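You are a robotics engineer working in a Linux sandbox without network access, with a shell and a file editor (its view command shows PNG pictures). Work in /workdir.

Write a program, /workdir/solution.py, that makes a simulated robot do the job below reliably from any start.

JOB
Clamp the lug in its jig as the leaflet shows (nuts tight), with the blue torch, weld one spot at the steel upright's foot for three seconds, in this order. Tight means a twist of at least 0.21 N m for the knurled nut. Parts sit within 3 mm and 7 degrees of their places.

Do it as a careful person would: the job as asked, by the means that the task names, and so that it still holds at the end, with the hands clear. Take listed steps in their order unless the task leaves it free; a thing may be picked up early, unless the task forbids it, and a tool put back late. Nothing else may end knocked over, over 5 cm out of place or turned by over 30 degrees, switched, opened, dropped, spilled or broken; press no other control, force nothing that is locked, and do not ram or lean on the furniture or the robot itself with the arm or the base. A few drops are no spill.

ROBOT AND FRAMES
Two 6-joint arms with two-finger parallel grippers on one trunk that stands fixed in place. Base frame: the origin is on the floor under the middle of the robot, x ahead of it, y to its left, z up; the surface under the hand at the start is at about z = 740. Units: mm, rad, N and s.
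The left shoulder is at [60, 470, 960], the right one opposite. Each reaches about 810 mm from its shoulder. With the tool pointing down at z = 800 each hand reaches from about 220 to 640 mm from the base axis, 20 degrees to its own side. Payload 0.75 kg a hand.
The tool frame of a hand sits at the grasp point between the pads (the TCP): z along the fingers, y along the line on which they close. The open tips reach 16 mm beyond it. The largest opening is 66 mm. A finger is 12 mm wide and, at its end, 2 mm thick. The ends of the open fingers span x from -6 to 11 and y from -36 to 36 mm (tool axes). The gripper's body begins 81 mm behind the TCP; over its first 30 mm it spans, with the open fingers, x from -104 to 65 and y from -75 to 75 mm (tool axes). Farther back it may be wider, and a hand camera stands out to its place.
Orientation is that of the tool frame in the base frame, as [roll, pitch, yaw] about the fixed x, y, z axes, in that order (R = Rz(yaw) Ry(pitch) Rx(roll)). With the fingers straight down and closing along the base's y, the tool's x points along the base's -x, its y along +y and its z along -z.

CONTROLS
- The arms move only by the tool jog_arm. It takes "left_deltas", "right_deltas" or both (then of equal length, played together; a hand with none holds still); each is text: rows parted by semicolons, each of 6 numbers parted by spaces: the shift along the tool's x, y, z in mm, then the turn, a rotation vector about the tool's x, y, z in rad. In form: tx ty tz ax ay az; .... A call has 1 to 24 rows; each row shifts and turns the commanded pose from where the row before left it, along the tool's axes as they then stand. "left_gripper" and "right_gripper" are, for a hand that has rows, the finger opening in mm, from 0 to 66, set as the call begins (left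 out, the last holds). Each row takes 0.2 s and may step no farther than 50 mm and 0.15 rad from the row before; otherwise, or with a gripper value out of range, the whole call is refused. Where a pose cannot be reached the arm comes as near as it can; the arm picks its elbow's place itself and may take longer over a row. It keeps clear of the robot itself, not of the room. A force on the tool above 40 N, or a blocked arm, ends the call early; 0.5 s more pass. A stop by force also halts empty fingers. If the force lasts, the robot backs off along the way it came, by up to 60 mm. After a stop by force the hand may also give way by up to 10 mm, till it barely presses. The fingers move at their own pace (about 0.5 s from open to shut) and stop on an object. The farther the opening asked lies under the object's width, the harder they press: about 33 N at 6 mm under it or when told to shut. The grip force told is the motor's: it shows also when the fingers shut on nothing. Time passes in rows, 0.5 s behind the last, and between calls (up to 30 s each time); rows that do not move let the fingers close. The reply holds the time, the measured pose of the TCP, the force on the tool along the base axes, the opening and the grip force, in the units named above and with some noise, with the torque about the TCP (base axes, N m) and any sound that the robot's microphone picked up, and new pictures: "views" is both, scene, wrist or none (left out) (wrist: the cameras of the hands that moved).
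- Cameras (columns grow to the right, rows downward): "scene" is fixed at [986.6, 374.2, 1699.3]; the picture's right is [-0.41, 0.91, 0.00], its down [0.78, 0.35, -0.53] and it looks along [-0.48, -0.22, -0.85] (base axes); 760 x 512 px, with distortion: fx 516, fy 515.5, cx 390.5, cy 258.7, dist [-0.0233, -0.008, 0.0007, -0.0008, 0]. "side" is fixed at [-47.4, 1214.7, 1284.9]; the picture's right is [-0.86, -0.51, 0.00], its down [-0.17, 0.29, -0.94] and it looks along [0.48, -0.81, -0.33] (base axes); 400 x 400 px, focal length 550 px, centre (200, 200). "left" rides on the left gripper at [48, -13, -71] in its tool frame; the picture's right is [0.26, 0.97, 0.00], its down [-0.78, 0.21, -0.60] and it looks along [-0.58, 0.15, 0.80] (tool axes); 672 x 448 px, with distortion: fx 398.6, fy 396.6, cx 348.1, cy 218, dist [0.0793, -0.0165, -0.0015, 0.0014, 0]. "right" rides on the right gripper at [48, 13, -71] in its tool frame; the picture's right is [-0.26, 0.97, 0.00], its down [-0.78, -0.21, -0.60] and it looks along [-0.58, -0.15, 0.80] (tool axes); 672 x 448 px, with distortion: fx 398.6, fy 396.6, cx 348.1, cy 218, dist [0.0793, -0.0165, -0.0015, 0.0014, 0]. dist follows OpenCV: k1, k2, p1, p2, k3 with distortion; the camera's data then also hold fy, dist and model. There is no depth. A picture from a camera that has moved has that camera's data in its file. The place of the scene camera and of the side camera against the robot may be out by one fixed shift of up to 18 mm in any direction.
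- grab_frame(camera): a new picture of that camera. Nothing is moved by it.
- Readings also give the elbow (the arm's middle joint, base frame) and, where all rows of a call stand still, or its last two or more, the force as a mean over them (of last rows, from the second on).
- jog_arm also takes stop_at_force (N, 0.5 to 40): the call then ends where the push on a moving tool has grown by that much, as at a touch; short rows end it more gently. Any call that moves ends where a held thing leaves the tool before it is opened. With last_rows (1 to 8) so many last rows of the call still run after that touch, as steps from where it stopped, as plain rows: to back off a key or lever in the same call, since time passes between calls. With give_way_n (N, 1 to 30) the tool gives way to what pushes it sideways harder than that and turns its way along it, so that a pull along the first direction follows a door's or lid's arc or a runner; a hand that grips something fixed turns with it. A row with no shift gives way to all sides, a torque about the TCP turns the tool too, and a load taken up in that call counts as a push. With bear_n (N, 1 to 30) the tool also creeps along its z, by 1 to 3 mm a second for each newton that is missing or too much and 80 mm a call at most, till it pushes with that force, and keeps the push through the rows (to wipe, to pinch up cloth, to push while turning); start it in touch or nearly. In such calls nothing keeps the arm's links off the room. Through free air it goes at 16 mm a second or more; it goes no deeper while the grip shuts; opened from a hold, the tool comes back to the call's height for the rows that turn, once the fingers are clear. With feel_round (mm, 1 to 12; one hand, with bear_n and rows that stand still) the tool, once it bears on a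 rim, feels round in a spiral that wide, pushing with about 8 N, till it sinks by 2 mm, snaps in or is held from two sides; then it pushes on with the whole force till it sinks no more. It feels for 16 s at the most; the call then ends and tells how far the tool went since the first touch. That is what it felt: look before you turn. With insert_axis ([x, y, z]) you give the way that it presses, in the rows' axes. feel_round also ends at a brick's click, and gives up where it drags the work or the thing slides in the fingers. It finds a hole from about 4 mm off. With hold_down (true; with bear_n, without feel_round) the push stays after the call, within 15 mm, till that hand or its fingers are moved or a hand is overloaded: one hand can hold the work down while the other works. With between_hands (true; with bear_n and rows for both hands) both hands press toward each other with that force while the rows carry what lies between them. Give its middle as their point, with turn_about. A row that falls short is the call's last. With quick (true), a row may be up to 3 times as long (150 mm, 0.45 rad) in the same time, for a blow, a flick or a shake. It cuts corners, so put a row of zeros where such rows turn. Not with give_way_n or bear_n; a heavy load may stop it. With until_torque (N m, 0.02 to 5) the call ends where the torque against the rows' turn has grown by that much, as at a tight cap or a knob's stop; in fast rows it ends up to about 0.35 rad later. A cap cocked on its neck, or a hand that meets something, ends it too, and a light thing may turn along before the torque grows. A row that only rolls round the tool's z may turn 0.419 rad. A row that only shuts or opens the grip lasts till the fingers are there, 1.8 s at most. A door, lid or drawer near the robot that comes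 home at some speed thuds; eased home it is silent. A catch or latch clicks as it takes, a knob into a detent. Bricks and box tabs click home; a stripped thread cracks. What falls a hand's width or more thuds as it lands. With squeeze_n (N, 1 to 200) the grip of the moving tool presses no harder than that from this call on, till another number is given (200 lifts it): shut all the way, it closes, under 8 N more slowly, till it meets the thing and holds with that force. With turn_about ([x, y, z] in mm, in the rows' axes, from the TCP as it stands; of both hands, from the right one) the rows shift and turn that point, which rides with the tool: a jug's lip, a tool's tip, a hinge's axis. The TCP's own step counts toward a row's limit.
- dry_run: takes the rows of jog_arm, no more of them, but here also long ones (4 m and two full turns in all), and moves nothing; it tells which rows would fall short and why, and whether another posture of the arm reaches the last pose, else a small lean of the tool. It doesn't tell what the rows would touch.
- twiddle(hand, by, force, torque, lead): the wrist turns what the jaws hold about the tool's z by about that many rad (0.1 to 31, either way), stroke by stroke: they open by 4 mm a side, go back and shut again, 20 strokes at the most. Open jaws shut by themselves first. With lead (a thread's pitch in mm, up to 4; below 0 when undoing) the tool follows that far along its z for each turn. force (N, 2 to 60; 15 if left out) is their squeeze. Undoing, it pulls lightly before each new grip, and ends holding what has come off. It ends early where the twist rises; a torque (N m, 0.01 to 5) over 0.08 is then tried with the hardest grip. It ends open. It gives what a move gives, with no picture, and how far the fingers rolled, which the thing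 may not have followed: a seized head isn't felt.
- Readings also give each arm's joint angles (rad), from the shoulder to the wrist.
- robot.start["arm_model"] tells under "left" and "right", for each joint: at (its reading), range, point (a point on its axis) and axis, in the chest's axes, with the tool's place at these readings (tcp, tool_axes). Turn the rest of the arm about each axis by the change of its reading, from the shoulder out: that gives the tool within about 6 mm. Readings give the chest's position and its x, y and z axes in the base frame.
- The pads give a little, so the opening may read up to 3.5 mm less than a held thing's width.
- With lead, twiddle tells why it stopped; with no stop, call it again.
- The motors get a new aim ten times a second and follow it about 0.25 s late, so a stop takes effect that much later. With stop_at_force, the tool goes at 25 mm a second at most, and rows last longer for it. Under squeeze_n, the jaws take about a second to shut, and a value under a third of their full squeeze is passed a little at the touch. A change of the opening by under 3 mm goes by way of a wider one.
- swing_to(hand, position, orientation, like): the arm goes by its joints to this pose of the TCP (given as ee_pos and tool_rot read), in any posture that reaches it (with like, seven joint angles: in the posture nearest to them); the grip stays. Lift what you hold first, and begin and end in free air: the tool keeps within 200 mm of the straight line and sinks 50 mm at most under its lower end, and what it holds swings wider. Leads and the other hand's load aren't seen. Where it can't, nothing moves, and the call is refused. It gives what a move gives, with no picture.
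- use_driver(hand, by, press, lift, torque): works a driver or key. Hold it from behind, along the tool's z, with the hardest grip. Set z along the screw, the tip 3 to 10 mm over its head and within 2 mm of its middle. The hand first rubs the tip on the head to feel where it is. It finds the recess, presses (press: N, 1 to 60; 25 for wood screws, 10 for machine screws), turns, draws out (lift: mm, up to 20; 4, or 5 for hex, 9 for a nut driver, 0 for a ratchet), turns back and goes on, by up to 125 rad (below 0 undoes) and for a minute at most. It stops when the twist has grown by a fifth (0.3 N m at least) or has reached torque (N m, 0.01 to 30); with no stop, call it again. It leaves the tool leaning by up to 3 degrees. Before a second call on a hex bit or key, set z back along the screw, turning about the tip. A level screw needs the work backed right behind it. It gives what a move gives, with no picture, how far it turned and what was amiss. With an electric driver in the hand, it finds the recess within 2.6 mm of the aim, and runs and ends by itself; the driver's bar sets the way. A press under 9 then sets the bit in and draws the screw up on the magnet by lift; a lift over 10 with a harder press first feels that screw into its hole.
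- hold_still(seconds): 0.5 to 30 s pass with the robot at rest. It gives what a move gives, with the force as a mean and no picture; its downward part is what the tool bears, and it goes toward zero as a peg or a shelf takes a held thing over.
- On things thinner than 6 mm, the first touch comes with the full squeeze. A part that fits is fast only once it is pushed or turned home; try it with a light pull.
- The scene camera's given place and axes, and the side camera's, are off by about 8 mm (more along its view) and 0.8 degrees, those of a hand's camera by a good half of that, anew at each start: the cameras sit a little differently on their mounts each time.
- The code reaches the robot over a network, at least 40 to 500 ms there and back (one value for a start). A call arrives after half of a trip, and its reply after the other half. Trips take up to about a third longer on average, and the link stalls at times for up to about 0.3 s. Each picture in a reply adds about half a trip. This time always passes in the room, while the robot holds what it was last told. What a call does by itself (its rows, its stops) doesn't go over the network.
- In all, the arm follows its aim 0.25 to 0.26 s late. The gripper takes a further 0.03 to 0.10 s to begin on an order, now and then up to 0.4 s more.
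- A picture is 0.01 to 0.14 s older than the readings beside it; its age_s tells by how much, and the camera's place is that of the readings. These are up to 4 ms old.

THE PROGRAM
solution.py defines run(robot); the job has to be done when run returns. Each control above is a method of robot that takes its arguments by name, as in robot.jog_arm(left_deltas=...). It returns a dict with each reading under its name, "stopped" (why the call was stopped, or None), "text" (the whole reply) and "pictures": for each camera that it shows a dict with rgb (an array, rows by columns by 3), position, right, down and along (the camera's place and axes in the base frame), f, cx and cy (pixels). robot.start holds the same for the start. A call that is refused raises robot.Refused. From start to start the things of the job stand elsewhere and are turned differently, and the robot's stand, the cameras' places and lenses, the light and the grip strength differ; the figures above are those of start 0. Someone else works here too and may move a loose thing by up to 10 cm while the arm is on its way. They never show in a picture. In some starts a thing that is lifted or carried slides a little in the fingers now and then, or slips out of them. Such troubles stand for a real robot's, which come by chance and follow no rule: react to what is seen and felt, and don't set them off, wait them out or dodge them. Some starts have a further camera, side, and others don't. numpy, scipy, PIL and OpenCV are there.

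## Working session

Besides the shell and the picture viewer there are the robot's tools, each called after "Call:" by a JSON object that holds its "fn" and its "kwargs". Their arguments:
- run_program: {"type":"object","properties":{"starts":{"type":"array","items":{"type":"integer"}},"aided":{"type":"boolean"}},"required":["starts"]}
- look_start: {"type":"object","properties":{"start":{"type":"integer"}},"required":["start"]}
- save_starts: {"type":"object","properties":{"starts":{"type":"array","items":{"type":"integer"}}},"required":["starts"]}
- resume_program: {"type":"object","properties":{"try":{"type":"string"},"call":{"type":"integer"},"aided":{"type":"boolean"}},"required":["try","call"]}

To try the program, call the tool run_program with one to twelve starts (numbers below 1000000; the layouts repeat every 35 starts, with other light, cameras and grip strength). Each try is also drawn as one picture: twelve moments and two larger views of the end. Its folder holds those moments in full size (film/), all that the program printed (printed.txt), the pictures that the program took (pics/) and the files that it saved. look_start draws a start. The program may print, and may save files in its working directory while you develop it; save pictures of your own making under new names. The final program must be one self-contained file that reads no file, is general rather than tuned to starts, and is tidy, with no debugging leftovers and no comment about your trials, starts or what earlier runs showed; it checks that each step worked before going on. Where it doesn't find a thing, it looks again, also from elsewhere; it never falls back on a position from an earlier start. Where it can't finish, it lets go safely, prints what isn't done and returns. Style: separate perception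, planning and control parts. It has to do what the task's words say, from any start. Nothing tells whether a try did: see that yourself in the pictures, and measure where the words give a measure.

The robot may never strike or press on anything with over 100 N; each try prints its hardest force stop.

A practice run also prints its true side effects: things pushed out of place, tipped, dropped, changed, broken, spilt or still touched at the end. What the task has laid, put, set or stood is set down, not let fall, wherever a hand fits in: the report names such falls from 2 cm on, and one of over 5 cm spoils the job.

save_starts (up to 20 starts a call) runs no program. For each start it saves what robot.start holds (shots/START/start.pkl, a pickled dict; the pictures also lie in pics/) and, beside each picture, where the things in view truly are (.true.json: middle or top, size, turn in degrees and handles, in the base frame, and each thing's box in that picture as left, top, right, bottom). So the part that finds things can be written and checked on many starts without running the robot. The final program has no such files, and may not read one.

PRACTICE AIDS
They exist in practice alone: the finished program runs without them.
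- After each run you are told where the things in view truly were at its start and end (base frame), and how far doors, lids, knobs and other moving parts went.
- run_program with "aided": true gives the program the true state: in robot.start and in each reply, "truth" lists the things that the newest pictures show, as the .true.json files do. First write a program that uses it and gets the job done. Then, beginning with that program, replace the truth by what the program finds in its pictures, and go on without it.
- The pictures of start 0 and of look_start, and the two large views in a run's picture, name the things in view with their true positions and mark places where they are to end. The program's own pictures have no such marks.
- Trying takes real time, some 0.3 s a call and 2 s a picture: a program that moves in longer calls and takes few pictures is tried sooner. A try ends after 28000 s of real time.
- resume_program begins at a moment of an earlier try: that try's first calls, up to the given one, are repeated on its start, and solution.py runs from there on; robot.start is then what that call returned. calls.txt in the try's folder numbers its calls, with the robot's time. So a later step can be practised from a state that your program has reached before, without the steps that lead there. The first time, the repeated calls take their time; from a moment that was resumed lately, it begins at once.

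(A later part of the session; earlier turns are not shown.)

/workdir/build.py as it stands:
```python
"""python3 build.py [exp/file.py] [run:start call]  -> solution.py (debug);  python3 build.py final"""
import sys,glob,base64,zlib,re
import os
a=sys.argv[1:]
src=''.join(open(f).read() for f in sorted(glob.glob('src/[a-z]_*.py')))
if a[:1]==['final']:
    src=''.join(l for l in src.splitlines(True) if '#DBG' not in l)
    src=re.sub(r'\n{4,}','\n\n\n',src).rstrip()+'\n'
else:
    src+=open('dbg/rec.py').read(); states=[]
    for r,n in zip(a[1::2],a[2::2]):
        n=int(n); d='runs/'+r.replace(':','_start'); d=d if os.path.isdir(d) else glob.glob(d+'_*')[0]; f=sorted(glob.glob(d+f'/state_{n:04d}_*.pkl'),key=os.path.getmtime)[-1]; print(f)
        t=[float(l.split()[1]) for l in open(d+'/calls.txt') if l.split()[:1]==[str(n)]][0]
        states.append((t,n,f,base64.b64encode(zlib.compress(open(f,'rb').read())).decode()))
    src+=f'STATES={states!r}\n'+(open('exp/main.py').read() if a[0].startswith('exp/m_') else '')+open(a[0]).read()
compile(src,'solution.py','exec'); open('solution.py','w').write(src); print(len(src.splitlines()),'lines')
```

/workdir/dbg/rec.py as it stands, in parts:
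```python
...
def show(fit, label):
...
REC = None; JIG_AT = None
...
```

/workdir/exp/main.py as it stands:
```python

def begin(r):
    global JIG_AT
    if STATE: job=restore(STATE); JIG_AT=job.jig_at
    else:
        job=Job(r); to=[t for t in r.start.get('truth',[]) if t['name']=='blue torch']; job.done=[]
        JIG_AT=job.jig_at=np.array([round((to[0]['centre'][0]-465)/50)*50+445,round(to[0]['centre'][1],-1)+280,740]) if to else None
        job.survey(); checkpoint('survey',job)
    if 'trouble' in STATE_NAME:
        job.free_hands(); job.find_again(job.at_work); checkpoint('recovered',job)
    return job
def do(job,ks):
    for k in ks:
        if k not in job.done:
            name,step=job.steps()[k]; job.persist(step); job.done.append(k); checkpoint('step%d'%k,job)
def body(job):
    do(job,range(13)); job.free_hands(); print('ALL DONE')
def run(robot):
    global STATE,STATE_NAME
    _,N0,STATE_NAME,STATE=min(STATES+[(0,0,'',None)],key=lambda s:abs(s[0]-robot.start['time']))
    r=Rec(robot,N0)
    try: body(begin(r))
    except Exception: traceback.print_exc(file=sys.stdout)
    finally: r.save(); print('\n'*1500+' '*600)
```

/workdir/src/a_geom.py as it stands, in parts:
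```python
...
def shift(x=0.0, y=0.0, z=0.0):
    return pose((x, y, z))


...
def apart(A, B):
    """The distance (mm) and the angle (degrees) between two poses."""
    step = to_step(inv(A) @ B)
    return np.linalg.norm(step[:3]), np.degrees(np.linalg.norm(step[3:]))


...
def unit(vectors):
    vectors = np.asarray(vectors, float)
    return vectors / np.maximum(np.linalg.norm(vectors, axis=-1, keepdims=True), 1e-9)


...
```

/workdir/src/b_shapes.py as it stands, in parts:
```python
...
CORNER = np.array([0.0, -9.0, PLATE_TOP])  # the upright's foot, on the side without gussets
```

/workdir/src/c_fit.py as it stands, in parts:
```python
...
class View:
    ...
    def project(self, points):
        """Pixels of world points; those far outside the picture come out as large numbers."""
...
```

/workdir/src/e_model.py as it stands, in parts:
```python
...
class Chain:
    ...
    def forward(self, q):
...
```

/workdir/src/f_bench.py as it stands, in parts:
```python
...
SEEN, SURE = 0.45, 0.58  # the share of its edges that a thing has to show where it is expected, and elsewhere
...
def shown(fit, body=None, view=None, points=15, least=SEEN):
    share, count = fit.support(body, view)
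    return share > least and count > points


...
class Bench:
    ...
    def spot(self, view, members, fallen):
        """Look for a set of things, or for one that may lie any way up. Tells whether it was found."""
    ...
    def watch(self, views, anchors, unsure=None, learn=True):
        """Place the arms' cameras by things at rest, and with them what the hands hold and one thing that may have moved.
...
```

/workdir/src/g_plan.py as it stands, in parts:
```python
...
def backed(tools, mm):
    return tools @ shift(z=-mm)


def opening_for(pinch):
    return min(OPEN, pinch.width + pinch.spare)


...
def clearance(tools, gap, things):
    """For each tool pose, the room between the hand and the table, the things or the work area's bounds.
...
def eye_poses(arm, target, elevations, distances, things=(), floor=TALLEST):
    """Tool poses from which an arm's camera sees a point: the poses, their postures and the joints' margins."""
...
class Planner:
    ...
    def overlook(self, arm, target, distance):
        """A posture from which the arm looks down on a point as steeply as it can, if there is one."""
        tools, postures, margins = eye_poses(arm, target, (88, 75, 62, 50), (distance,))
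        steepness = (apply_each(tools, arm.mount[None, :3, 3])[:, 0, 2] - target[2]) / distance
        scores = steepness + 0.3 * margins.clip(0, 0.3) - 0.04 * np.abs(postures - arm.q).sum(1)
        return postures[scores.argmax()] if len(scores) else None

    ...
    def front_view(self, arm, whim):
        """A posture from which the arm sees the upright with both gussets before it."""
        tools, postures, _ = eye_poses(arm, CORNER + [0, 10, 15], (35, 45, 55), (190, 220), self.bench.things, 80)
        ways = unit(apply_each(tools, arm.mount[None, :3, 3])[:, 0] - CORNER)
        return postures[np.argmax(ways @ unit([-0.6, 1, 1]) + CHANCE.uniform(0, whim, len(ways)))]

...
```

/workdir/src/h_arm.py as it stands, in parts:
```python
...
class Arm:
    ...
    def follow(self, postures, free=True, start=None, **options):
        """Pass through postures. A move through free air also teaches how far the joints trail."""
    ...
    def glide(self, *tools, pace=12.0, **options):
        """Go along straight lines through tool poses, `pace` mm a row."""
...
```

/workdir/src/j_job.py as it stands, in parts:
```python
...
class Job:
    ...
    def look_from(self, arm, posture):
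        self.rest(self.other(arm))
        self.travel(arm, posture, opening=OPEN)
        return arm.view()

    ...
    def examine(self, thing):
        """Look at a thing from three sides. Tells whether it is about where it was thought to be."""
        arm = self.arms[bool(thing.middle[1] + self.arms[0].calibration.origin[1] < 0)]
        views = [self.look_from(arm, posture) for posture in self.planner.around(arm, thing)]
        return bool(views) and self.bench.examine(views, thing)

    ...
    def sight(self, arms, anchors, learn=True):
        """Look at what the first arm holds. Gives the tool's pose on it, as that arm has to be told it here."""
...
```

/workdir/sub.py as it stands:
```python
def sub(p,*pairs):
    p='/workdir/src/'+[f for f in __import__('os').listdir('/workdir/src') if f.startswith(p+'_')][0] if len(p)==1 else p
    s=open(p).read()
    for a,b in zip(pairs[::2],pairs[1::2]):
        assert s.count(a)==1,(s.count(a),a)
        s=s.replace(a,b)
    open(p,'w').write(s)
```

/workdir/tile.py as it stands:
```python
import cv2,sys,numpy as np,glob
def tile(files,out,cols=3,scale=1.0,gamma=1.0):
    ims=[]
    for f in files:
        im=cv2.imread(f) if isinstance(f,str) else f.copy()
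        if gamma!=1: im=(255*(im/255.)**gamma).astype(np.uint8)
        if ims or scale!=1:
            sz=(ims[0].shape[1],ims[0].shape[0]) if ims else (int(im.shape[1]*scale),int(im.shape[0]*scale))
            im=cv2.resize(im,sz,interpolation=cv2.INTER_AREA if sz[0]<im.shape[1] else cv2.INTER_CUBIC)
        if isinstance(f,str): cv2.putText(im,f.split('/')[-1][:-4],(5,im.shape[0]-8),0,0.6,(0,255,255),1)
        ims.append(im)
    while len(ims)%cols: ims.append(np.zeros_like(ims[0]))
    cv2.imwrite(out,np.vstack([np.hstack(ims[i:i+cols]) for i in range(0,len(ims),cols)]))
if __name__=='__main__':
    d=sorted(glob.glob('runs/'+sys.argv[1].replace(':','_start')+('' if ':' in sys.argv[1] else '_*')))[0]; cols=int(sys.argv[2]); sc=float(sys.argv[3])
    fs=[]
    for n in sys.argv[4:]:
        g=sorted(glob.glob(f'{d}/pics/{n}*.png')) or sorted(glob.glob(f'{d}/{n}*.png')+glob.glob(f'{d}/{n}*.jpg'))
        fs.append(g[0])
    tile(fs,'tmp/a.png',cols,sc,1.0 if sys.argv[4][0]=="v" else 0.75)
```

```bash
cd /workdir; cat > tmp/e.py <<'EOF'
from sub import sub
sub('h','''            distance, angle = apart(*self.chain.forward(np.array([path[-1], command])))
            path += list(np.linspace(path[-1], command, 2 + int(max(distance / 44, angle / 7.5)))[1:])
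''','''            path += self._parted(path[-1], command)
''','''    def _jog(self, commands''','''    def _parted(self, start, end):
        """The postures that lead on from one to another in steps that are short enough for a row."""
        distance, angle = apart(*self.chain.forward(np.array([start, end])))
        if distance < 47 and angle < 8.2:
            return [end]
        return self._parted(start, (start + end) / 2) + self._parted((start + end) / 2, end)

    def _jog(self, commands''',
'''        last_but_one = postures[-2] if len(postures) > 1 else self.wanted
        self.follow(postures[:-1] + [0.7 * stops[-1] + 0.3 * last_but_one, stops[-1]], **options)
''','''        postures = [self.wanted, *postures[:-1], stops[-1]]
        ease_in, ease_out = 0.7 * postures[0] + 0.3 * postures[1], 0.7 * postures[-1] + 0.3 * postures[-2]
        self.follow([ease_in, *postures[1:-1], ease_out, postures[-1]], **options)
''')
sub('j','''        stroke = functools.partial(self.stroke, arm, nut, grasps, legs=len(grasps) - 1)
''','''        stroke = functools.partial(self.stroke, arm, nut, grasps, legs=len(grasps) - 1)
        arm.glide(*nut.place @ grasps[:1])
''',
'''        for distance, (x, y) in itertools.product((250, 300) if fallen else (330, 260), points):
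            arm = self.arms[bool(y < 0)]
            posture = self.planner.overlook(arm, np.array([x, y, 0]), distance)
            if posture is not None:
                view = self.look_from(arm, posture)
                for members in list(sets):
                    if self.bench.spot(view, members, fallen) and (not fallen or self.examine(members[0])):
                        self.bench.things += members
                        sets.remove(members)
                if not sets:
                    return
''','''        for distance, point in itertools.product((250, 300) if fallen else (330, 260), points):
            for glimpse in self.look_for(sets, point, distance, fallen):
                self.look_for(sets, glimpse, 250, fallen)
            if not sets:
                return
''','''    def search(self, sets''','''    def look_for(self, sets, point, distance, fallen):
        """Look down on a point and strike off the sets that show. Gives the points where others were only glimpsed."""
        arm, glimpses = self.arms[bool(point[1] < 0)], []
        posture = self.planner.overlook(arm, np.r_[point[:2], 0], distance)
        if sets and posture is not None:
            view = self.look_from(arm, posture)
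            for members in list(sets):
                share = self.bench.spot(view, members, fallen)
                if share and (self.examine(members[0]) if fallen else share > 0.55):
                    self.bench.things += members
                    sets.remove(members)
                elif share and not fallen:
                    glimpses.append(members[0].middle)
        return glimpses

    def search(self, sets''',
'self.planner.front_view(arm, whim)','self.planner.side_view(arm, (-0.6, 1, 1), whim)')
sub('j','arm.glide(*nut.place @ grasps[:1])','arm.glide(nut.place @ grasps[0])')
sub('f','''any way up. Tells whether it was found."""''','''any way up. Gives the share of it that is in sight."""''',
'''        if not len(clues):
            return False''','''        if not len(clues):
            return 0.0''','''        return in_sight > 0.55 and shown(fit, members[0]) and shown(fit, least=SURE)''',
'''        return in_sight * (shown(fit, members[0], points=25) and shown(fit, least=SURE))''')
sub('g','''    half = np.vstack([np.vstack(finger) + [0, gap / 2, 0], HAND_BODY, [(x, 42 + gap / 2, -81) for x in (22, -35)]])
''','''    half = np.vstack([np.vstack(finger) + [0, gap / 2, 0], HAND_BODY, [(x, 42 + gap / 2, -81) for x in (22, -6, -35)]])
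''','''    def front_view(self, arm, whim):
        """A posture from which the arm sees the upright with both gussets before it."""
        tools, postures, _ = eye_poses(arm, CORNER + [0, 10, 15], (35, 45, 55), (190, 220), self.bench.things, 80)
''','''    def side_view(self, arm, way, whim=0.0):
        """A posture from which the arm sees the upright, with its camera lying a given way from it."""
        tools, postures, _ = eye_poses(arm, CORNER + [0, 10, 15], (35, 45, 55), (190, 220), self.bench.things, 80)
''','ways @ unit([-0.6, 1, 1])','ways @ unit(way)',
'''            room = np.min([clearance(backed(tools[apt], mm), gap, things)
                           for mm, gap in ((0, pinch.width), (0, opening_for(pinch)), (25, opening_for(pinch)))], 0)
            strains[apt] += np.where(room > 0, 0.15 * (2.5 - room).clip(0), np.inf)[:, None]
''','''            path = [tools[apt], backed(tools[apt], 25), backed(tools[apt], 50), shift(z=25) @ tools[apt]]
            room = np.min([clearance(tools[apt], pinch.width, things), *clearance(np.array(path), opening_for(pinch), things)], 0)
            strains[apt] += np.where(room > -2 * taking, 0.15 * (2.5 - room).clip(0) - room.clip(None, 0), np.inf)[:, None]
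''','things=None, tilt=0.1)','things=None, taking=False)','abs(tools[..., 2, 1]) < tilt)','abs(tools[..., 2, 1]) < (0.7 if taking else 0.1))',
'others, 0.7)[0]','others, taking=True)[0]')
sub('d','''HAND_BODY = np.array([(x, y, z) for y in (0, 22) for x, z in (
    (40, -66), (58, -66), (65, -81), (-65, -88), (-105, -96), (-114, -116), (-35, -200), (35, -200), (35, -140))]
    + [(22, 52, -81), (-35, 52, -81)], float)
''','''HAND_PROFILE = [(40, -66), (58, -66), (65, -81), (55, -100), (45, -120), (35, -140), (35, -170), (35, -200), (-35, -200),
                (-55, -179), (-75, -158), (-95, -137), (-114, -116), (-105, -96), (-85, -92), (-65, -88), (-45, -84)]
HAND_BODY = np.array([(x, y, z) for y in (0, 22) for x, z in HAND_PROFILE] + [(22, 52, -81), (-35, 52, -81)], float)
''')
EOF
python3 - < tmp/e.py; cat > exp/m_4.py <<'EOF'

def body(job):
    arm=job.arms[1]; p=job.planner.side_view(arm,(-0.3,-1,1)); print(p)
    def look(tag,a=arm,p=p):
        v=job.look_from(a,p); job.bench.watch({a:v},job.bench.fixed); u,w=v.project(CORNER[None])[0].astype(int)
        cv2.imwrite('c_%s.png'%tag,cv2.resize(v.rgb[max(0,w-45):w+45,max(0,u-70):u+70,::-1],None,fx=3,fy=3)); print(tag,REC.n,REC.last.get('time'),u,w)
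    look('0')
    do(job,[12])
    look('1'); REC.hold_still(seconds=30); REC.hold_still(seconds=30); look('2')
EOF
python3 build.py exp/m_4.py 021:3 367
```

```text
runs/021_start3/state_0367_step11.pkl
2282 lines
```

Call:
{"fn": "resume_program", "kwargs": {"try": "021_start3", "call": 367, "aided": true}}

```text
start 3: the program ran to its end; ended at 2207 s after 842 calls; force stops 0; side effects: none; picture: runs/031_start3/film.png
truly, at the start (base frame, mm): slotted plate middle [493.0, 375.0, 764.0], turned -82.0 degrees; steel upright middle [579.0, 447.0, 785.0], turned 8.0 degrees; gusset middle [588.0, 388.0, 771.0], turned -82.0 degrees; strap clamp middle [416.0, 175.0, 746.0], turned -29.0 degrees; gusset middle [596.0, 328.0, 771.0], turned -82.0 degrees; strap clamp middle [586.0, 111.0, 746.0], turned -24.0 degrees; knurled nut middle [351.0, -180.0, 749.0], turned 107.0 degrees; knurled nut middle [356.0, -412.0, 749.0], turned 103.0 degrees; blue torch middle [515.0, -311.0, 796.0], turned -90.0 degrees; blue torch trigger middle [515.0, -310.0, 835.0], slid to -0.0 (shut 0.0, open 5.0); slotted board middle [542.0, 382.0, 750.0], turned -82.0 degrees
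truly, at the end (base frame, mm): slotted plate middle [495.0, -30.0, 764.0], turned 0.0 degrees; steel upright middle [495.0, -37.0, 796.0], turned 0.0 degrees; gusset middle [470.0, -18.0, 782.0], turned 0.0 degrees; strap clamp middle [416.0, 175.0, 746.0], turned -29.0 degrees; gusset middle [520.0, -18.0, 782.0], turned 0.0 degrees; strap clamp middle [586.0, 111.0, 746.0], turned -24.0 degrees; knurled nut middle [351.0, -180.0, 749.0], turned 107.0 degrees; knurled nut middle [356.0, -412.0, 749.0], turned 103.0 degrees; blue torch middle [529.0, -333.0, 798.0], turned -121.0 degrees; slotted board middle [541.0, 382.0, 750.0], turned -82.0 degrees; blue torch trigger middle [550.0, -338.0, 830.0], slid to -0.0 (shut 0.0, open 5.0); blue torch hose middle [573.0, -469.0, 787.0]
truly, parts that move: blue torch trigger slides from 0 (shut) to 5 (open) mm: -0 at the start, -0 to 5 on the way, -0 at the end; tack welder switch turns from 0 (shut) to 90 (open) degrees: 90 at the start, 90 to 90 on the way, 90 at the end
self.at_work)
    ~~~~~~~~~~~~~~~^^^^^^^^^^^^^^
  File "solution.py", line 1805, in find_again
    self.search([[thing]], points, fallen=True)
    ~~~~~~~~~~~^^^^^^^^^^^^^^^^^^^^^^^^^^^^^^^^
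  File "solution.py", line 1788, in search
    raise Trouble("not found: " + ", ".join(members[0].kind.name for members in sets))
<run_path>.Trouble: not found: torch
calls 1209 pics 365 wait 1677 total 1902
```

```bash
cd /workdir; ./dg 031 "TROUBLE|STOP|HEARD|Error|pivot|glow|trigger|held [0-9]|WELD [0-9]|nozzle"; python3 tile.py 031:3 3 1 c_0 c_1 c_2
```

```text
--- runs/031_start3
371 WELD 0.56 [55. 15. 15.] [ 0.14 0.52 -0.84] head 0 lean 15 camz -0.3
389 pivot [ 0.64 -0.06 -1.22 -0.43 -0.2 0.09]
391 pivot [-0.02 0.02 0.07 -0.04 -0.07 0.03]
396 nozzle [ -1.71 -30.86 33.97] turned 0.3
399 nozzle [ 1.34 -18.89 24.18] turned 0.5
402 nozzle [ 1.28 -12.88 15.74] turned 0.6
405 nozzle [-0.72 -9.67 11.58] turned 0.4
416 nozzle [-2.9 -9.38 10.49]
419 HEARD click
419 trigger 1.1999999999999318 34.2 click
420 held 3.199999999999932
426 glow 36.0 39.0
The trigger was held down at the corner, but no glowing bead was seen.
451 TROUBLE the torch does not rest in its stand
567 TROUBLE not found: torch
684 TROUBLE not found: torch
814 TROUBLE the torch does not rest in its stand
884 TROUBLE the torch does not rest in its stand
1005 TROUBLE not found: torch
1107 TROUBLE not found: torch
1209 TROUBLE not found: torchTraceback (most recent call last):
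  File "/workdir/tile.py", line 19, in <module>
    fs.append(g[0])
              ~^^^
IndexError: list index out of range
```

View /workdir/tmp/a.png

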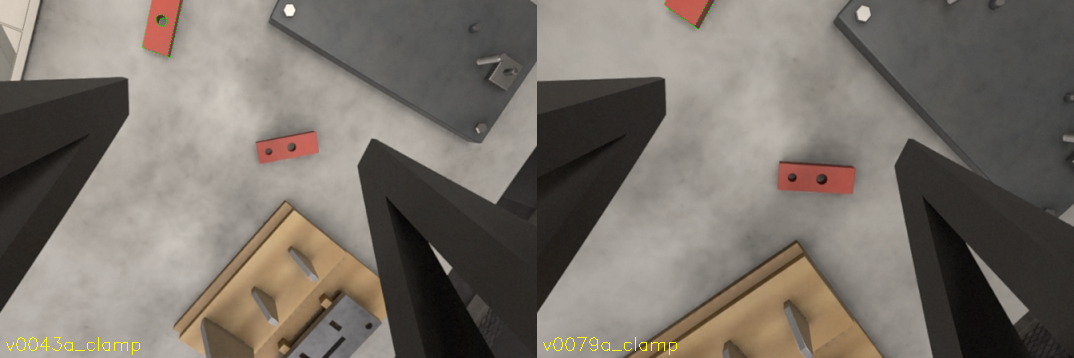

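```bash
cd /workdir; ls; wc -l src/*; W=170 ./pr 031:3 426 470
```

```text
al.py
ba.py
build.py
dbg
dev.py
dg
exp
old
pics
pr
runs
shots
shp.py
solution.py
src
src_bak_028
start0
sub.py
tile.py
tmp
viz.py
   184 src/a_geom.py
   142 src/b_shapes.py
   308 src/c_fit.py
    73 src/d_hand.py
   150 src/e_model.py
   246 src/f_bench.py
   414 src/g_plan.py
   177 src/h_arm.py
   475 src/j_job.py
    15 src/z_run.py
  2184 total
426 glow 36.0 39.0
The trigger was held down at the corner, but no glowing bead was seen.
434 watch right moved [0.68 -1.56 0.33 -0.07 -0.01 0.01] [0.69 27, 0.78 286, 0.79 259] F [-1.1 0.6 -0.6]
434 watch left moved [1.23 -0.31 1.38 -0.22 -0.03 -0.06] [0.57 218, 0.66 385, 0.76 167] F [-2.7 5.6 3.2]
434 torch [20.62 -279.9 119.23 -0.56 -0.24 89.98] slip [-1.75 -0.22 0.54 0.7 0.25 -0.01] TRUE [20. -280. 98.] -90.0 0
437 watch right moved [-0.04 0.13 1.87 0.09 0.2 0.37] [0.63 39, 0.75 272, 0.78 233] F [-5.3 0. 3.2]
437 watch left moved [1.2 -0.46 1.16 -0.2 0.04 0.09] [0.59 185, 0.66 350, 0.74 164] F [-2.7 5.6 3.2]
437 torch [20.43 -278.81 90.79 -3.48 2.32 89.26] slip [0.53 -0.04 -0.17 0.92 4.03 0.81] TRUE [20. -282. 68.] -91.0 4
440 watch right moved [0.82 0.69 0.06 -0.04 -0.04 0.18] [0.83 10, 0.74 222, 0.74 211] F [-13.9 -0.9 9.]
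440 watch left moved [1.28 -0.79 0.39 -0.27 -0.03 0.08] [0.57 174, 0.63 350, 0.68 175] F [-2.7 5.6 3.2]
440 torch [21.77 -279.34 79.6 -8.25 7.45 89.07] slip [2.09 0.14 -1.3 0.46 10.18 0.55] TRUE [20. -283. 59.] -91.0 10
440 SINK [0.73 1.74 2.72 -10.02 -0.51 -0.59] pressed 2.3 0 q1 0.731
443 watch right moved [0.64 0.61 0.2 -0.06 -0.06 0.19] [0.86 14, 0.75 223, 0.75 209] F [-14. 0.1 15.4]
443 watch left moved [0.96 -0.69 0.78 -0.24 -0.07 0.06] [0.57 173, 0.63 349, 0.68 176] F [-2.7 5.6 3.2]
443 torch [21.88 -279.73 79.72 -8.22 7.3 88.92] slip [0.24 0.02 -0.16 0.26 0.2 0.45] TRUE [21. -283. 59.] -91.0 10
443 SINK [0.84 1.34 2.84 -9.91 -0.58 -0.75] pressed 4.3 0 q1 0.734
446 watch right moved [0.55 0.79 0.58 -0.05 -0.07 0.16] [0.82 16, 0.76 228, 0.75 211] F [-9.2 1.1 19.3]
446 watch left moved [0.97 -0.78 0.8 -0.22 -0.07 0.06] [0.57 172, 0.63 346, 0.69 174] F [-2.7 5.6 3.2]
446 torch [21.93 -279.48 79.53 -7.85 7.15 88.55] slip [0.01 0. -0.11 0.18 -0.33 0.4] TRUE [21. -283. 59.] -91.0 9
446 SINK [0.89 1.59 2.65 -9.59 -0.44 -1.13] pressed 5.7 0 q1 0.737
451 locate torch [18.32 -264.2 77.27 -0.09 0.18 91.55] moved [-2.71 16.87 0.39 -0.18 0.05 1.64] 0.35 161 0.35 161 TRUE [8. -297. 62.] -106.0 36
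451 TROUBLE the torch does not rest in its stand
== checkpoint trouble call 451 t=159
466 choose torch [-1.6 -299.39 62.95 -5.26 -14.3 43.26] [0.38 211, 0.50 316, 0.46 248] [-7.9 -0.1 1.6 -3.1 -4.6 -3.8 -3.8 -3.7 -3.1 -5. -4.] TRUE [5. -305. 45.] -135.0 27
470 choose torch [-47.84 -353.03 67.32 6.45 9.59 -134.] [0.49 131] [-2.1 -1.4 1. -2.6 -2.5 -1. -2.8 -0.3 -2.8 -3.1] TRUE [5. -305. 45.] -135.0 27
```

```bash
cd /workdir; cat src/j_job.py src/z_run.py
```

```text
# ======================================================================================
# Control: the job
# ======================================================================================

LIGHT, HARD = 8, 200  # squeezes in N; the hard one leaves the grip its whole strength
TIGHT = 0.21  # N m
PITCH = 1.25  # of the studs' thread
WELD_SECONDS = 3.3  # with a margin for a gripper that begins late


class Job:
    def __init__(self, robot):
        self.arms = [Arm(robot, "left"), Arm(robot, "right")]
        self.bench = Bench()
        self.planner = Planner(self.bench, self.arms)
        self.at_work = None  # the thing that a hand last went for
        self.welded = False

    def other(self, arm):
        return self.arms[arm is self.arms[0]]

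    def travel(self, arm, posture, **options):
        arm.swing(*self.planner.route(arm, posture), **options)

    def rest(self, arm):
        if np.abs(arm.wanted - rest_posture(arm))[:5].max() > 0.05:
            self.travel(arm, rest_posture(arm))

    def views(self, *arms):
        views = {arm: arm.view() for arm in arms}
        for arm, view in views.items():
            other = self.other(arm)
            if apart(arm.tool, other.tool)[0] < 350:
                mask_hand(view, other.tool, other.gap, HAND_HULLS)
        return views

    def look_from(self, arm, posture):
        self.rest(self.other(arm))
        self.travel(arm, posture, opening=OPEN)
        return arm.view()

    # ---- Looking around

    def find_jig(self):
        """Put the world's origin under the jig."""
        for point, arm in itertools.product([(20, -20, 0), (20, -160, 0), (20, 120, 0), (120, 0, 0)], self.arms[::-1]):
            posture = self.planner.overlook(arm, np.array(point), 370)
            tool = None if posture is None else self.bench.find_jig(self.look_from(arm, posture))
            if tool is not None:
                offset = (arm.tool - tool)[:3, 3] * [1, 1, 0]
                for each in self.arms:
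                    each.calibration.origin += offset
                return
        raise Trouble("the jig was not found")

    def calibrate(self, arm):
        for _ in range(10):
            self.bench.watch({arm: self.look_from(arm, self.planner.lesson(arm))}, [self.bench.jig])
            if len(arm.calibration.sightings) == 5:
                note("terms", np.degrees(arm.calibration.terms[:8]), arm.calibration.terms[8:], arm.mount[:3, 3])  #DBG
                return
        raise Trouble(f"the {arm.hand} camera does not make out the jig")

    def examine(self, thing):
        """Look at a thing from three sides. Tells whether it is about where it was thought to be."""
        arm = self.arms[bool(thing.middle[1] + self.arms[0].calibration.origin[1] < 0)]
        views = [self.look_from(arm, posture) for posture in self.planner.around(arm, thing)]
        return bool(views) and self.bench.examine(views, thing)

    def look_for(self, sets, point, distance, fallen):
        """Look down on a point and strike off the sets that show. Gives the points where others were only glimpsed."""
        arm, glimpses = self.arms[bool(point[1] < 0)], []
        posture = self.planner.overlook(arm, np.r_[point[:2], 0], distance)
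        if sets and posture is not None:
            view = self.look_from(arm, posture)
            for members in list(sets):
                share = self.bench.spot(view, members, fallen)
                if share and (self.examine(members[0]) if fallen else share > 0.55):
                    self.bench.things += members
                    sets.remove(members)
                elif share and not fallen:
                    glimpses.append(members[0].middle)
        return glimpses

    def search(self, sets, points, fallen=False):
        """Look down on points, one after the other, till each set of things is found."""
        self.bench.things, self.bench.surveyed = self.bench.besides(*sum(sets, [])), False
        for distance, point in itertools.product((250, 300) if fallen else (330, 260), points):
            for glimpse in self.look_for(sets, point, distance, fallen):
                self.look_for(sets, glimpse, 250, fallen)
            if not sets:
                return
        raise Trouble("not found: " + ", ".join(members[0].kind.name for members in sets))

    def survey(self):
        self.find_jig()
        for arm, side, kinds in ((self.arms[1], -1, (TORCH, NUT, NUT)), (self.arms[0], 1, (BOARD, CLAMP, CLAMP))):
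            self.calibrate(arm)
            self.search([new_set(kind) for kind in kinds], sweep(side))
        self.bench.surveyed = True

    def find_again(self, thing):
        """Find out where a thing is now and how it lies, and where the board is if it stood on that."""
        company = [other for other in self.bench.set_of(thing) if other is not thing]
        if company and company[0].kind is BOARD:
            self.search([company], sweep_from(company[0].middle))
        thing.rest_at(thing.place)
        points = sweep_from(thing.middle)
        if not self.examine(thing):
            self.search([[thing]], points, fallen=True)
        self.bench.surveyed = True

    # ---- Taking and setting down

    def take(self, move):
        arm, thing, kind = move.arm, move.thing, move.thing.kind
        self.at_work, planned = thing, thing.place
        view = self.look_from(arm, within_reach(arm, shift(z=30) @ backed(planned @ move.grasp, 70)))
        if not self.bench.locate(view, thing, 12) or apart(planned, thing.place)[1] > 25:
            raise Trouble(f"the {kind.name} has moved")
        arm.glide(backed(thing.place @ move.grasp, 35))
        if not self.bench.locate(arm.view(), thing, 4) or apart(planned, thing.place)[1] > 25:
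            raise Trouble(f"the {kind.name} has moved")
        tool = thing.place @ move.grasp
        arm.glide(backed(tool, 22), pace=4, opening=opening_for(move.pinch) if move.pinch else OPEN)
        arm.settle(backed(tool, 16), 1.2)
        arm.glide(backed(tool, 3), pace=3)
        arm.settle(tool, 0.8)
        miss = to_step(inv(arm.tool @ pose(PAD)) @ tool @ pose(PAD))
        arm.grip(0, squeeze_n=HARD)
        note("gripped", arm.gap, deg(miss))  #DBG
        if not (0.8 * move.pinch.width - 2.5 < arm.gap < move.pinch.width + 2.5 if move.pinch else arm.gap > 8):
            raise Trouble(f"the fingers missed the {kind.name}")
        arm.held, arm.held_gap = thing, arm.gap
        arm.hold = pose(PAD) @ from_step(miss * [1, 0, 1, 0, 1, 0]) @ inv(move.grasp @ pose(PAD))
        arm.glide(shift(z=kind.entry + 16) @ tool, pace=3, free=False)

    def sight(self, arms, anchors, learn=True):
        """Look at what the first arm holds. Gives the tool's pose on it, as that arm has to be told it here."""
        arm, thing, views = arms[0], arms[0].held, self.views(*arms)
        if not shown(self.bench.watch(views, anchors, learn=learn), thing, least=0.52):
            self.bench.refit_hold(views, arm)
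            if not shown(self.bench.watch(views, anchors, learn=False), thing, least=0.4):
                raise Trouble(f"the {thing.kind.name} does not show in the fingers")
        seen = pose(thing.place[:3, 3], (arm.tool @ arm.hold)[:3, :3])
        return inv(seen) @ arm.tool

    def bring(self, move, above, aside=0.0, watched=False):
        """Carry what the arm holds to above its goal, and get the other arm to look on. Gives the arms that look."""
        arm, helper, kind = move.arm, self.other(move.arm), move.thing.kind
        tool = move.goal @ inv(arm.hold)
        self.travel(arm, within_reach(arm, shift(0, aside, above + 45) @ tool))
        arm.glide(shift(0, aside, above + 18) @ tool, pace=8)
        arm.glide(shift(0, aside, above) @ tool, pace=5)
        if watched:
            posture = self.planner.viewpoint(helper, arm, [tool, arm.tool, backed(tool, 35)],
                                             Thing(kind, Frame(shift(z=kind.entry) @ move.goal)))
            if posture is not None:
                self.travel(helper, posture, opening=OPEN)
                return [arm, helper]
        return [arm]

    def sink(self, arms, anchors, goal, entry, depth):
        """Steer the held thing down by sight till it is at `depth` or gets no farther. Gives its offset then."""
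        arm, waits, pressed, expected = arms[0], 0, 0.0, np.inf
        for _ in range(16):
            self.sight(arms, anchors, learn=False)
            offset = (arm.held.place - goal)[:3, 3]
            sideways, height = -offset[:2].clip(-3, 3), offset[2]
            pressed = pressed + height - expected if height < entry + 1.5 else 0.0
            pressed = max(0.0, pressed, (arm.tool - arm.calibration.tool(arm.wanted))[2, 3] - 3)
            note("      SINK", deg(mismatch(goal, arm.held.place)), "pressed %.1f" % pressed, waits, "q1 %.3f" % arm.q[1])  #DBG
            if height < depth + 0.6 or pressed > 5:
                break
            if height > entry + 4:
                down = 0.7 * (height - entry - 1)
            elif height > entry - 1.5 and np.linalg.norm(sideways) > (0.5 + 0.1 * waits if entry else 3) and waits < 5:
                down, waits = 0.0, waits + 1
            else:
                down = min(3.5 if height > entry - 2 else 7, height - depth + 1.5, 7.5 - pressed)
            if arm.steer(0.8 * sideways, down):
                break
            expected = height - down
        return offset

    def lower(self, arms, anchors, goal, entry=0.0, caught=2.5, depth=0.0, aside=0.0):
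        """Bring the held thing down onto its goal, which meets it at `entry` and guides it from `caught` on."""
        arm = arms[0]
        for aim in np.vstack([np.zeros((2, 2)), circle(0, 0, 1.2, 4)]):
            for hover in (shift(0, 0.8 * aside, entry + 14), shift(0, 0.3 * aside, entry + 7)):
                tool = goal @ self.sight(arms, anchors)
                if clearance(shift(z=caught) @ tool, arm.gap, self.bench.besides(arm.held)) < -2:
                    raise Trouble(f"the {arm.held.kind.name} has slid too far in the fingers")
                arm.glide(hover @ tool, pace=3)
            x, y, z = self.sink(arms, anchors, shift(*aim) @ goal, entry, depth)
            if z < caught and np.hypot(x, y) < (1.9 if entry else 5):
                return
            lifts = [shift(-x, aside - y, max(z, entry) + height - z) for height in (10, 26)]
            arm.glide(shift(z=max(3, entry - z)) @ arm.tool, *(lifts @ arm.tool), pace=3, free=False)
        raise Trouble(f"the {arm.held.kind.name} does not go down onto its place")

    def lay_down(self, move):
        """Set the held thing down on the table: by sight if it is held squarely."""
        arm, thing = move.arm, move.thing
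        arms = self.bring(move, 25)
        if move.pinch:
            self.lower(arms, self.bench.fixed, move.goal)
        else:
            arm.glide(shift(z=-1) @ move.goal @ inv(arm.hold), pace=2, free=False)
        arm.let_go()
        thing.rest_at(move.goal)
        if not self.bench.locate(arm.view(), thing, 8, SURE):
            self.find_again(thing)

    def insert(self, move):
        """Put the held thing on its seat, let go, and see that it rests there."""
        arm, thing, kind = move.arm, move.thing, move.thing.kind
        arms = self.bring(move, kind.entry + 25, kind.aside, True)
        self.lower(arms, self.bench.fixed, move.goal, kind.entry, kind.caught, kind.depth, kind.aside)
        x, y, z = thing.place[:3, 3]
        if kind is NUT:
            self.rest(self.other(arm))
            self.start_thread(arm, shift(x, y, z))
            arms = [arm]
        arm.let_go()
        thing.rest_at(pose((x, y, z if kind is NUT else move.goal[2, 3]), move.goal[:3, :3]))
        if not self.bench.confirm(self.views(*arms), thing, move.goal):
            raise Trouble(f"the {kind.name} does not rest on its seat")
        self.rest(self.other(arm))

    def install(self, kind, seat, whim):
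        """Take one step toward having a part of this kind fixed on the seat. Tells whether it is."""
        for thing in self.bench.loose(kind):
            if thing.sits_on(seat):
                if kind is NUT:
                    checkpoint("on_stud", self)  #DBG
                    self.screw_down(thing, seat)
                self.bench.fix(thing, seat)
                return True
        move = self.planner.next_move(self.bench.loose(kind), seat, whim)
        note("MOVE", kind.name, move.arm.hand, "final" if move.final else six(move.goal), "%.1f" % move.cost, "pinch", move.pinch and kind.pinches.index(move.pinch), describe(move.thing.place @ move.grasp), "->", describe(move.goal @ move.grasp))  #DBG
        self.take(move)
        checkpoint("taken", self)  #DBG
        (self.insert if move.final else self.lay_down)(move)
        return False

    def inspect(self, whim):
        """Look again at the parts that merely stand in slots. They count as loose till they are installed anew."""
        arm, parts = self.arms[0], [thing for thing in self.bench.things if thing.kind in (UPRIGHT, GUSSET)]
        self.bench.fixed = [thing for thing in self.bench.fixed if thing not in parts]
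        views = {arm: self.look_from(arm, self.planner.side_view(arm, (-0.6, 1, 1), whim))}
        for thing in parts:
            if not self.bench.confirm(views, thing, thing.place):
                self.find_again(thing)
        return True

    # ---- The nuts

    def start_thread(self, arm, axis):
        """Turn a nut that has just been put on its stud as far as the hand gets."""
        tools = axis @ shift(z=-1.5) @ rz(-np.arange(0, 121, STROKE_STEP)) @ inv(axis) @ arm.tool
        room = clearance(tools, opening_for(NUT.pinches[0]), self.bench.besides(arm.held))
        good = (arm.calibration.margin(tools) > 0.04) & (room > 1)
        count = np.argmin(np.r_[True, good[1:], False])
        arm.follow([arm.calibration.joints(tool) for tool in tools[:count]], free=False)
        note("started", 6 * count, arm.gap, arm.force, arm.moment)  #DBG

    def nut_height(self, arm, nut, seat):
        """Measure how high a nut on its stud is above its seat."""
        x, y, _ = nut.place[:3, 3]
        if not shown(self.bench.watch(self.views(arm), self.bench.fixed, nut), nut):
            raise Trouble("the nut does not show on its stud")
        nut.rest_at(shift(x, y, max(nut.place[2, 3], seat[2, 3])))
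        return nut.place[2, 3] - seat[2, 3]

    @staticmethod
    def stroke(arm, nut, grasps, squeeze, legs=1):
        """Take the hand round the nut and, open, back again. Gives the twist (N m) that it read after each leg."""
        arm.settle(nut.place @ grasps[0], 1.5)
        postures, twists = [arm.calibration.joints(nut.place @ grasp) for grasp in grasps], []
        if squeeze:
            arm.grip(0, rows=3, squeeze_n=squeeze)
        for leg in np.array_split(postures[1:], legs):
            arm.follow(leg, free=not squeeze)
            twists.append((arm.moment + np.cross(arm.force, arm.tool[:3, :3] @ PAD) / 1000)[2])
        gap = arm.gap
        note("stroke %s at %.2f gap %.1f" % (squeeze, nut.place[2, 3] - 40, arm.gap), "twist", np.array(twists), "grip", REC.last[arm.hand + "_finger_force"], versus(nut))  #DBG
        arm.follow(postures[-1:] * 2 + postures[::-1], opening=opening_for(NUT.pinches[0]))
        if gap < NUT.pinches[0].width - 6:
            raise Trouble("the fingers slipped off the nut")
        return np.array(twists)

    def run_down(self, arm, nut, seat, grasps):
        """Turn a nut with long strokes, a good way farther than it seems to need. The light grip slips once it is down."""
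        advance = PITCH * STROKE_STEP * (len(grasps) - 1) / 360
        x, y, _ = nut.place[:3, 3]
        heights = np.arange(self.nut_height(arm, nut, seat), -2, -advance)
        arm.glide(nut.place @ grasps[0], pace=3)
        for height in heights:
            nut.rest_at(shift(x, y, seat[2, 3] + max(0, height)))
            self.stroke(arm, nut, grasps, LIGHT)
        if self.nut_height(arm, nut, seat) > 2:
            raise Trouble("the nut does not run down its stud")

    def tighten(self, arm, nut, grasps):
        """Turn a nut with short, hard strokes, till several of them have met more twist than is asked for."""
        grasps = grasps[max(0, len(grasps) // 2 - 2):][:5]
        stroke = functools.partial(self.stroke, arm, nut, grasps, legs=len(grasps) - 1)
        arm.glide(nut.place @ grasps[0])
        idle, firm = (stroke(0) + stroke(0)) / 2, 0
        for _ in range(24):
            firm += max(stroke(HARD) - idle) > TIGHT
            if firm == 4:
                break
        if not firm:
            raise Trouble("the nut does not get tight")

    def screw_down(self, nut, seat):
        self.at_work = nut
        nut.rest_at(shift(*seat[:2, 3], nut.place[2, 3]))
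        arm, grasps = self.planner.strokes(nut)
        note("STROKES", arm.hand, len(grasps), describe(grasps[0]), describe(grasps[-1]))  #DBG
        self.rest(self.other(arm))
        self.travel(arm, within_reach(arm, shift(z=45) @ nut.place @ grasps[0]), opening=opening_for(NUT.pinches[0]))
        arm.glide(shift(z=22) @ nut.place @ grasps[0], pace=6)
        self.run_down(arm, nut, seat, grasps)
        checkpoint("run_down", self)  #DBG
        self.tighten(arm, nut, grasps)
        arm.let_go()

    # ---- The weld

    def aim(self, arms, goal):
        """Shift the torch by sight till its nozzle is where it is in the goal."""
        arm, torch = arms[0], arms[0].held
        for mm in (12, 5, 1.5, 0, 0, 0):
            self.sight(arms, self.bench.fixed)
            note("nozzle", apply(arm.held.place, NOZZLE[:3, 3]) - CORNER, "turned %.1f" % apart(torch.place, goal)[1])  #DBG
            if apart(torch.place, goal)[1] > 12:
                raise Trouble("the torch turns in the fingers")
            miss = mismatch(torch.place @ NOZZLE, goal @ NOZZLE)[:3]
            if np.all(abs(miss) < (4, 2, 2)):
                break
            arm.glide(pose(miss + (0, -mm, mm)) @ arm.tool, pace=2)

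    @staticmethod
    def squeeze_trigger(arm):
        """Hold the trigger down for the weld's time. The fingers shut and open equally late after their orders."""
        arm.grip(50, rows=1)
        before = arm.time
        arm.grip(50, rows=1)
        began, overhead = arm.time, min(arm.time - before - ROW, 1.2)
        try:
            arm.grip(0, rows=2, squeeze_n=HARD)
            down = "click" in arm.heard or -3 < arm.gap - TORCH.pinches[0].width < 3.5
            note("trigger", arm.time - began, arm.gap, arm.heard)  #DBG
            if down:
                arm.grip(0, rows=max(1, round((began + WELD_SECONDS - arm.time - overhead) / ROW)))
            note("held", arm.time - began)  #DBG
        finally:
            arm.grip(OPEN, rows=1)
        return down

    def tack(self, move):
        """Weld the spot: one hand holds the torch at the corner, and the other squeezes its trigger."""
        arm, other, torch = move.arm, self.other(move.arm), move.thing
        self.bring(move, 85, -40)
        for height in (50, 25):
            self.sight([arm], self.bench.fixed)
            note("pivot", six(move.grasp @ arm.hold))  #DBG
            move, squeeze = self.planner.weld(torch)
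            note("WELD again", round(move.cost, 2), ypr(move.goal), (move.goal @ NOZZLE)[:3, 2], squeeze[:3, 1:3].T.ravel())  #DBG
            arm.glide(shift(0, -25, height) @ move.goal @ move.grasp, pace=5)
        self.travel(other, within_reach(other, backed(move.goal @ squeeze, 110)), opening=OPEN)
        lookout = other.wanted
        try:
            self.aim([arm, other], move.goal)
            before = self.bench.glow(other.view())
            for distance in (45, 0):
                other.glide(backed(torch.place @ squeeze, distance), pace=6)
                self.sight([arm, other], self.bench.fixed)
            other.settle(torch.place @ squeeze, 1)
            note("nozzle", apply(arm.held.place, NOZZLE[:3, 3]) - CORNER)  #DBG
            checkpoint("aimed", self)  #DBG
            if abs(np.linalg.norm((torch.place @ NOZZLE)[:3, 3] - CORNER) - STANDOFF) > 5.5:
                raise Trouble("the nozzle is not at the corner")
            self.welded = self.squeeze_trigger(other)
            if not self.welded:
                raise Trouble("the trigger did not go down")
        finally:
            if other.wanted is not lookout:
                other.glide(backed(other.tool, 70), free=False)
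                other.swing(lookout)
            after = self.bench.glow(other.view())
            self.rest(other)
        note("glow", before, after)  #DBG
        if after < before + 15:
            print("The trigger was held down at the corner, but no glowing bead was seen.")
        arm.glide(shift(0, -20, 40) @ arm.tool)

    def hang_up(self, arm):
        """Put the torch back in its stand."""
        torch, (stand,) = arm.held, self.bench.loose(STAND)
        move = Move(0, arm, torch, goal=stand.place @ CRADLE)
        try:
            self.lower(self.bring(move, 45, watched=True), [stand], move.goal, caught=8, depth=2)
        finally:
            if arm.held and apart(torch.place, move.goal)[0] < 60:
                arm.glide(shift(z=-2) @ move.goal @ inv(arm.hold), pace=2, free=False)
                arm.let_go()
        torch.rest_at(move.goal)
        if not self.bench.locate(arm.view(), torch, 5):
            raise Trouble("the torch does not rest in its stand")

    def weld(self, whim):
        """Take one step toward the spot being welded and the torch being back. Tells whether they are."""
        (torch,), (stand,) = self.bench.loose(TORCH), self.bench.loose(STAND)
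        if not self.welded:
            move, _ = self.planner.weld(torch, whim)
            note("WELD", round(move.cost, 2), ypr(move.goal), (move.goal @ NOZZLE)[:3, 2], describe(move.grasp))  #DBG
            self.take(move)
            self.tack(move)
        elif max(apart(torch.place, stand.place @ CRADLE)) < 20:
            return True
        else:
            move = self.planner.next_move([torch], stand.place @ CRADLE, whim)
            self.take(move)
        self.hang_up(move.arm)
        return False

    # ---- The whole

    def free_hands(self):
        """Get the empty hands clear of the things, and set down what a hand still holds."""
        for arm in sorted(self.arms, key=lambda arm: arm.held is not None):
            arm.anchor()
            if arm.held:
                arm.swing(within_reach(arm, shift(z=35) @ arm.tool), free=False)
                if arm.held.kind is TORCH:
                    self.hang_up(arm)
                else:
                    self.lay_down(self.planner.put_aside(arm, arm.held, inv(arm.hold)))
            elif arm.tool[2, 3] < TALLEST:
                arm.let_go()
            self.rest(arm)

    def persist(self, step):
        """Repeat a step till it tells that it is done. After a trouble, clear up and look what is where."""
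        self.at_work, troubles, upset = None, [], False
        for _ in range(24):
            try:
                if upset:
                    self.free_hands()
                    if self.at_work:
                        self.find_again(self.at_work)
                    self.at_work, upset = None, False
                    checkpoint("recovered", self)  #DBG
                if step(whim=0.3 * len(troubles)):
                    return
            except Trouble as trouble:
                note("TROUBLE", trouble); checkpoint("trouble", self)  #DBG
                troubles.append(str(trouble))
                upset = True
                if troubles.count(str(trouble)) > 4 or len(troubles) > 9:
                    raise
        raise Trouble("the attempts lead nowhere")

    def steps(self):
        """The job's steps in their order, each with its name."""
        fitting = [(f"tighten a {kind.name}" if kind is NUT else f"seat a {kind.name}",
                    functools.partial(self.install, kind, seat)) for kind, seat in LEAFLET]
        refitting = [(f"re{name} if it has shifted", step) for name, step in fitting[-3:]]
        return fitting + [("look the parts over", self.inspect), *refitting,
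                          ("weld the spot and put the torch back", self.weld)]


def run(robot):
    job = Job(robot)
    steps = job.steps()
    try:
        job.survey()
        while steps:
            job.persist(steps[0][1])
            steps.pop(0)
    except (Trouble, robot.Refused) as trouble:
        print(f"Stopped: {trouble}. Not done: {'; '.join(name for name, _ in steps)}.")
    finally:
        with contextlib.suppress(Trouble, robot.Refused):
            job.free_hands()
```

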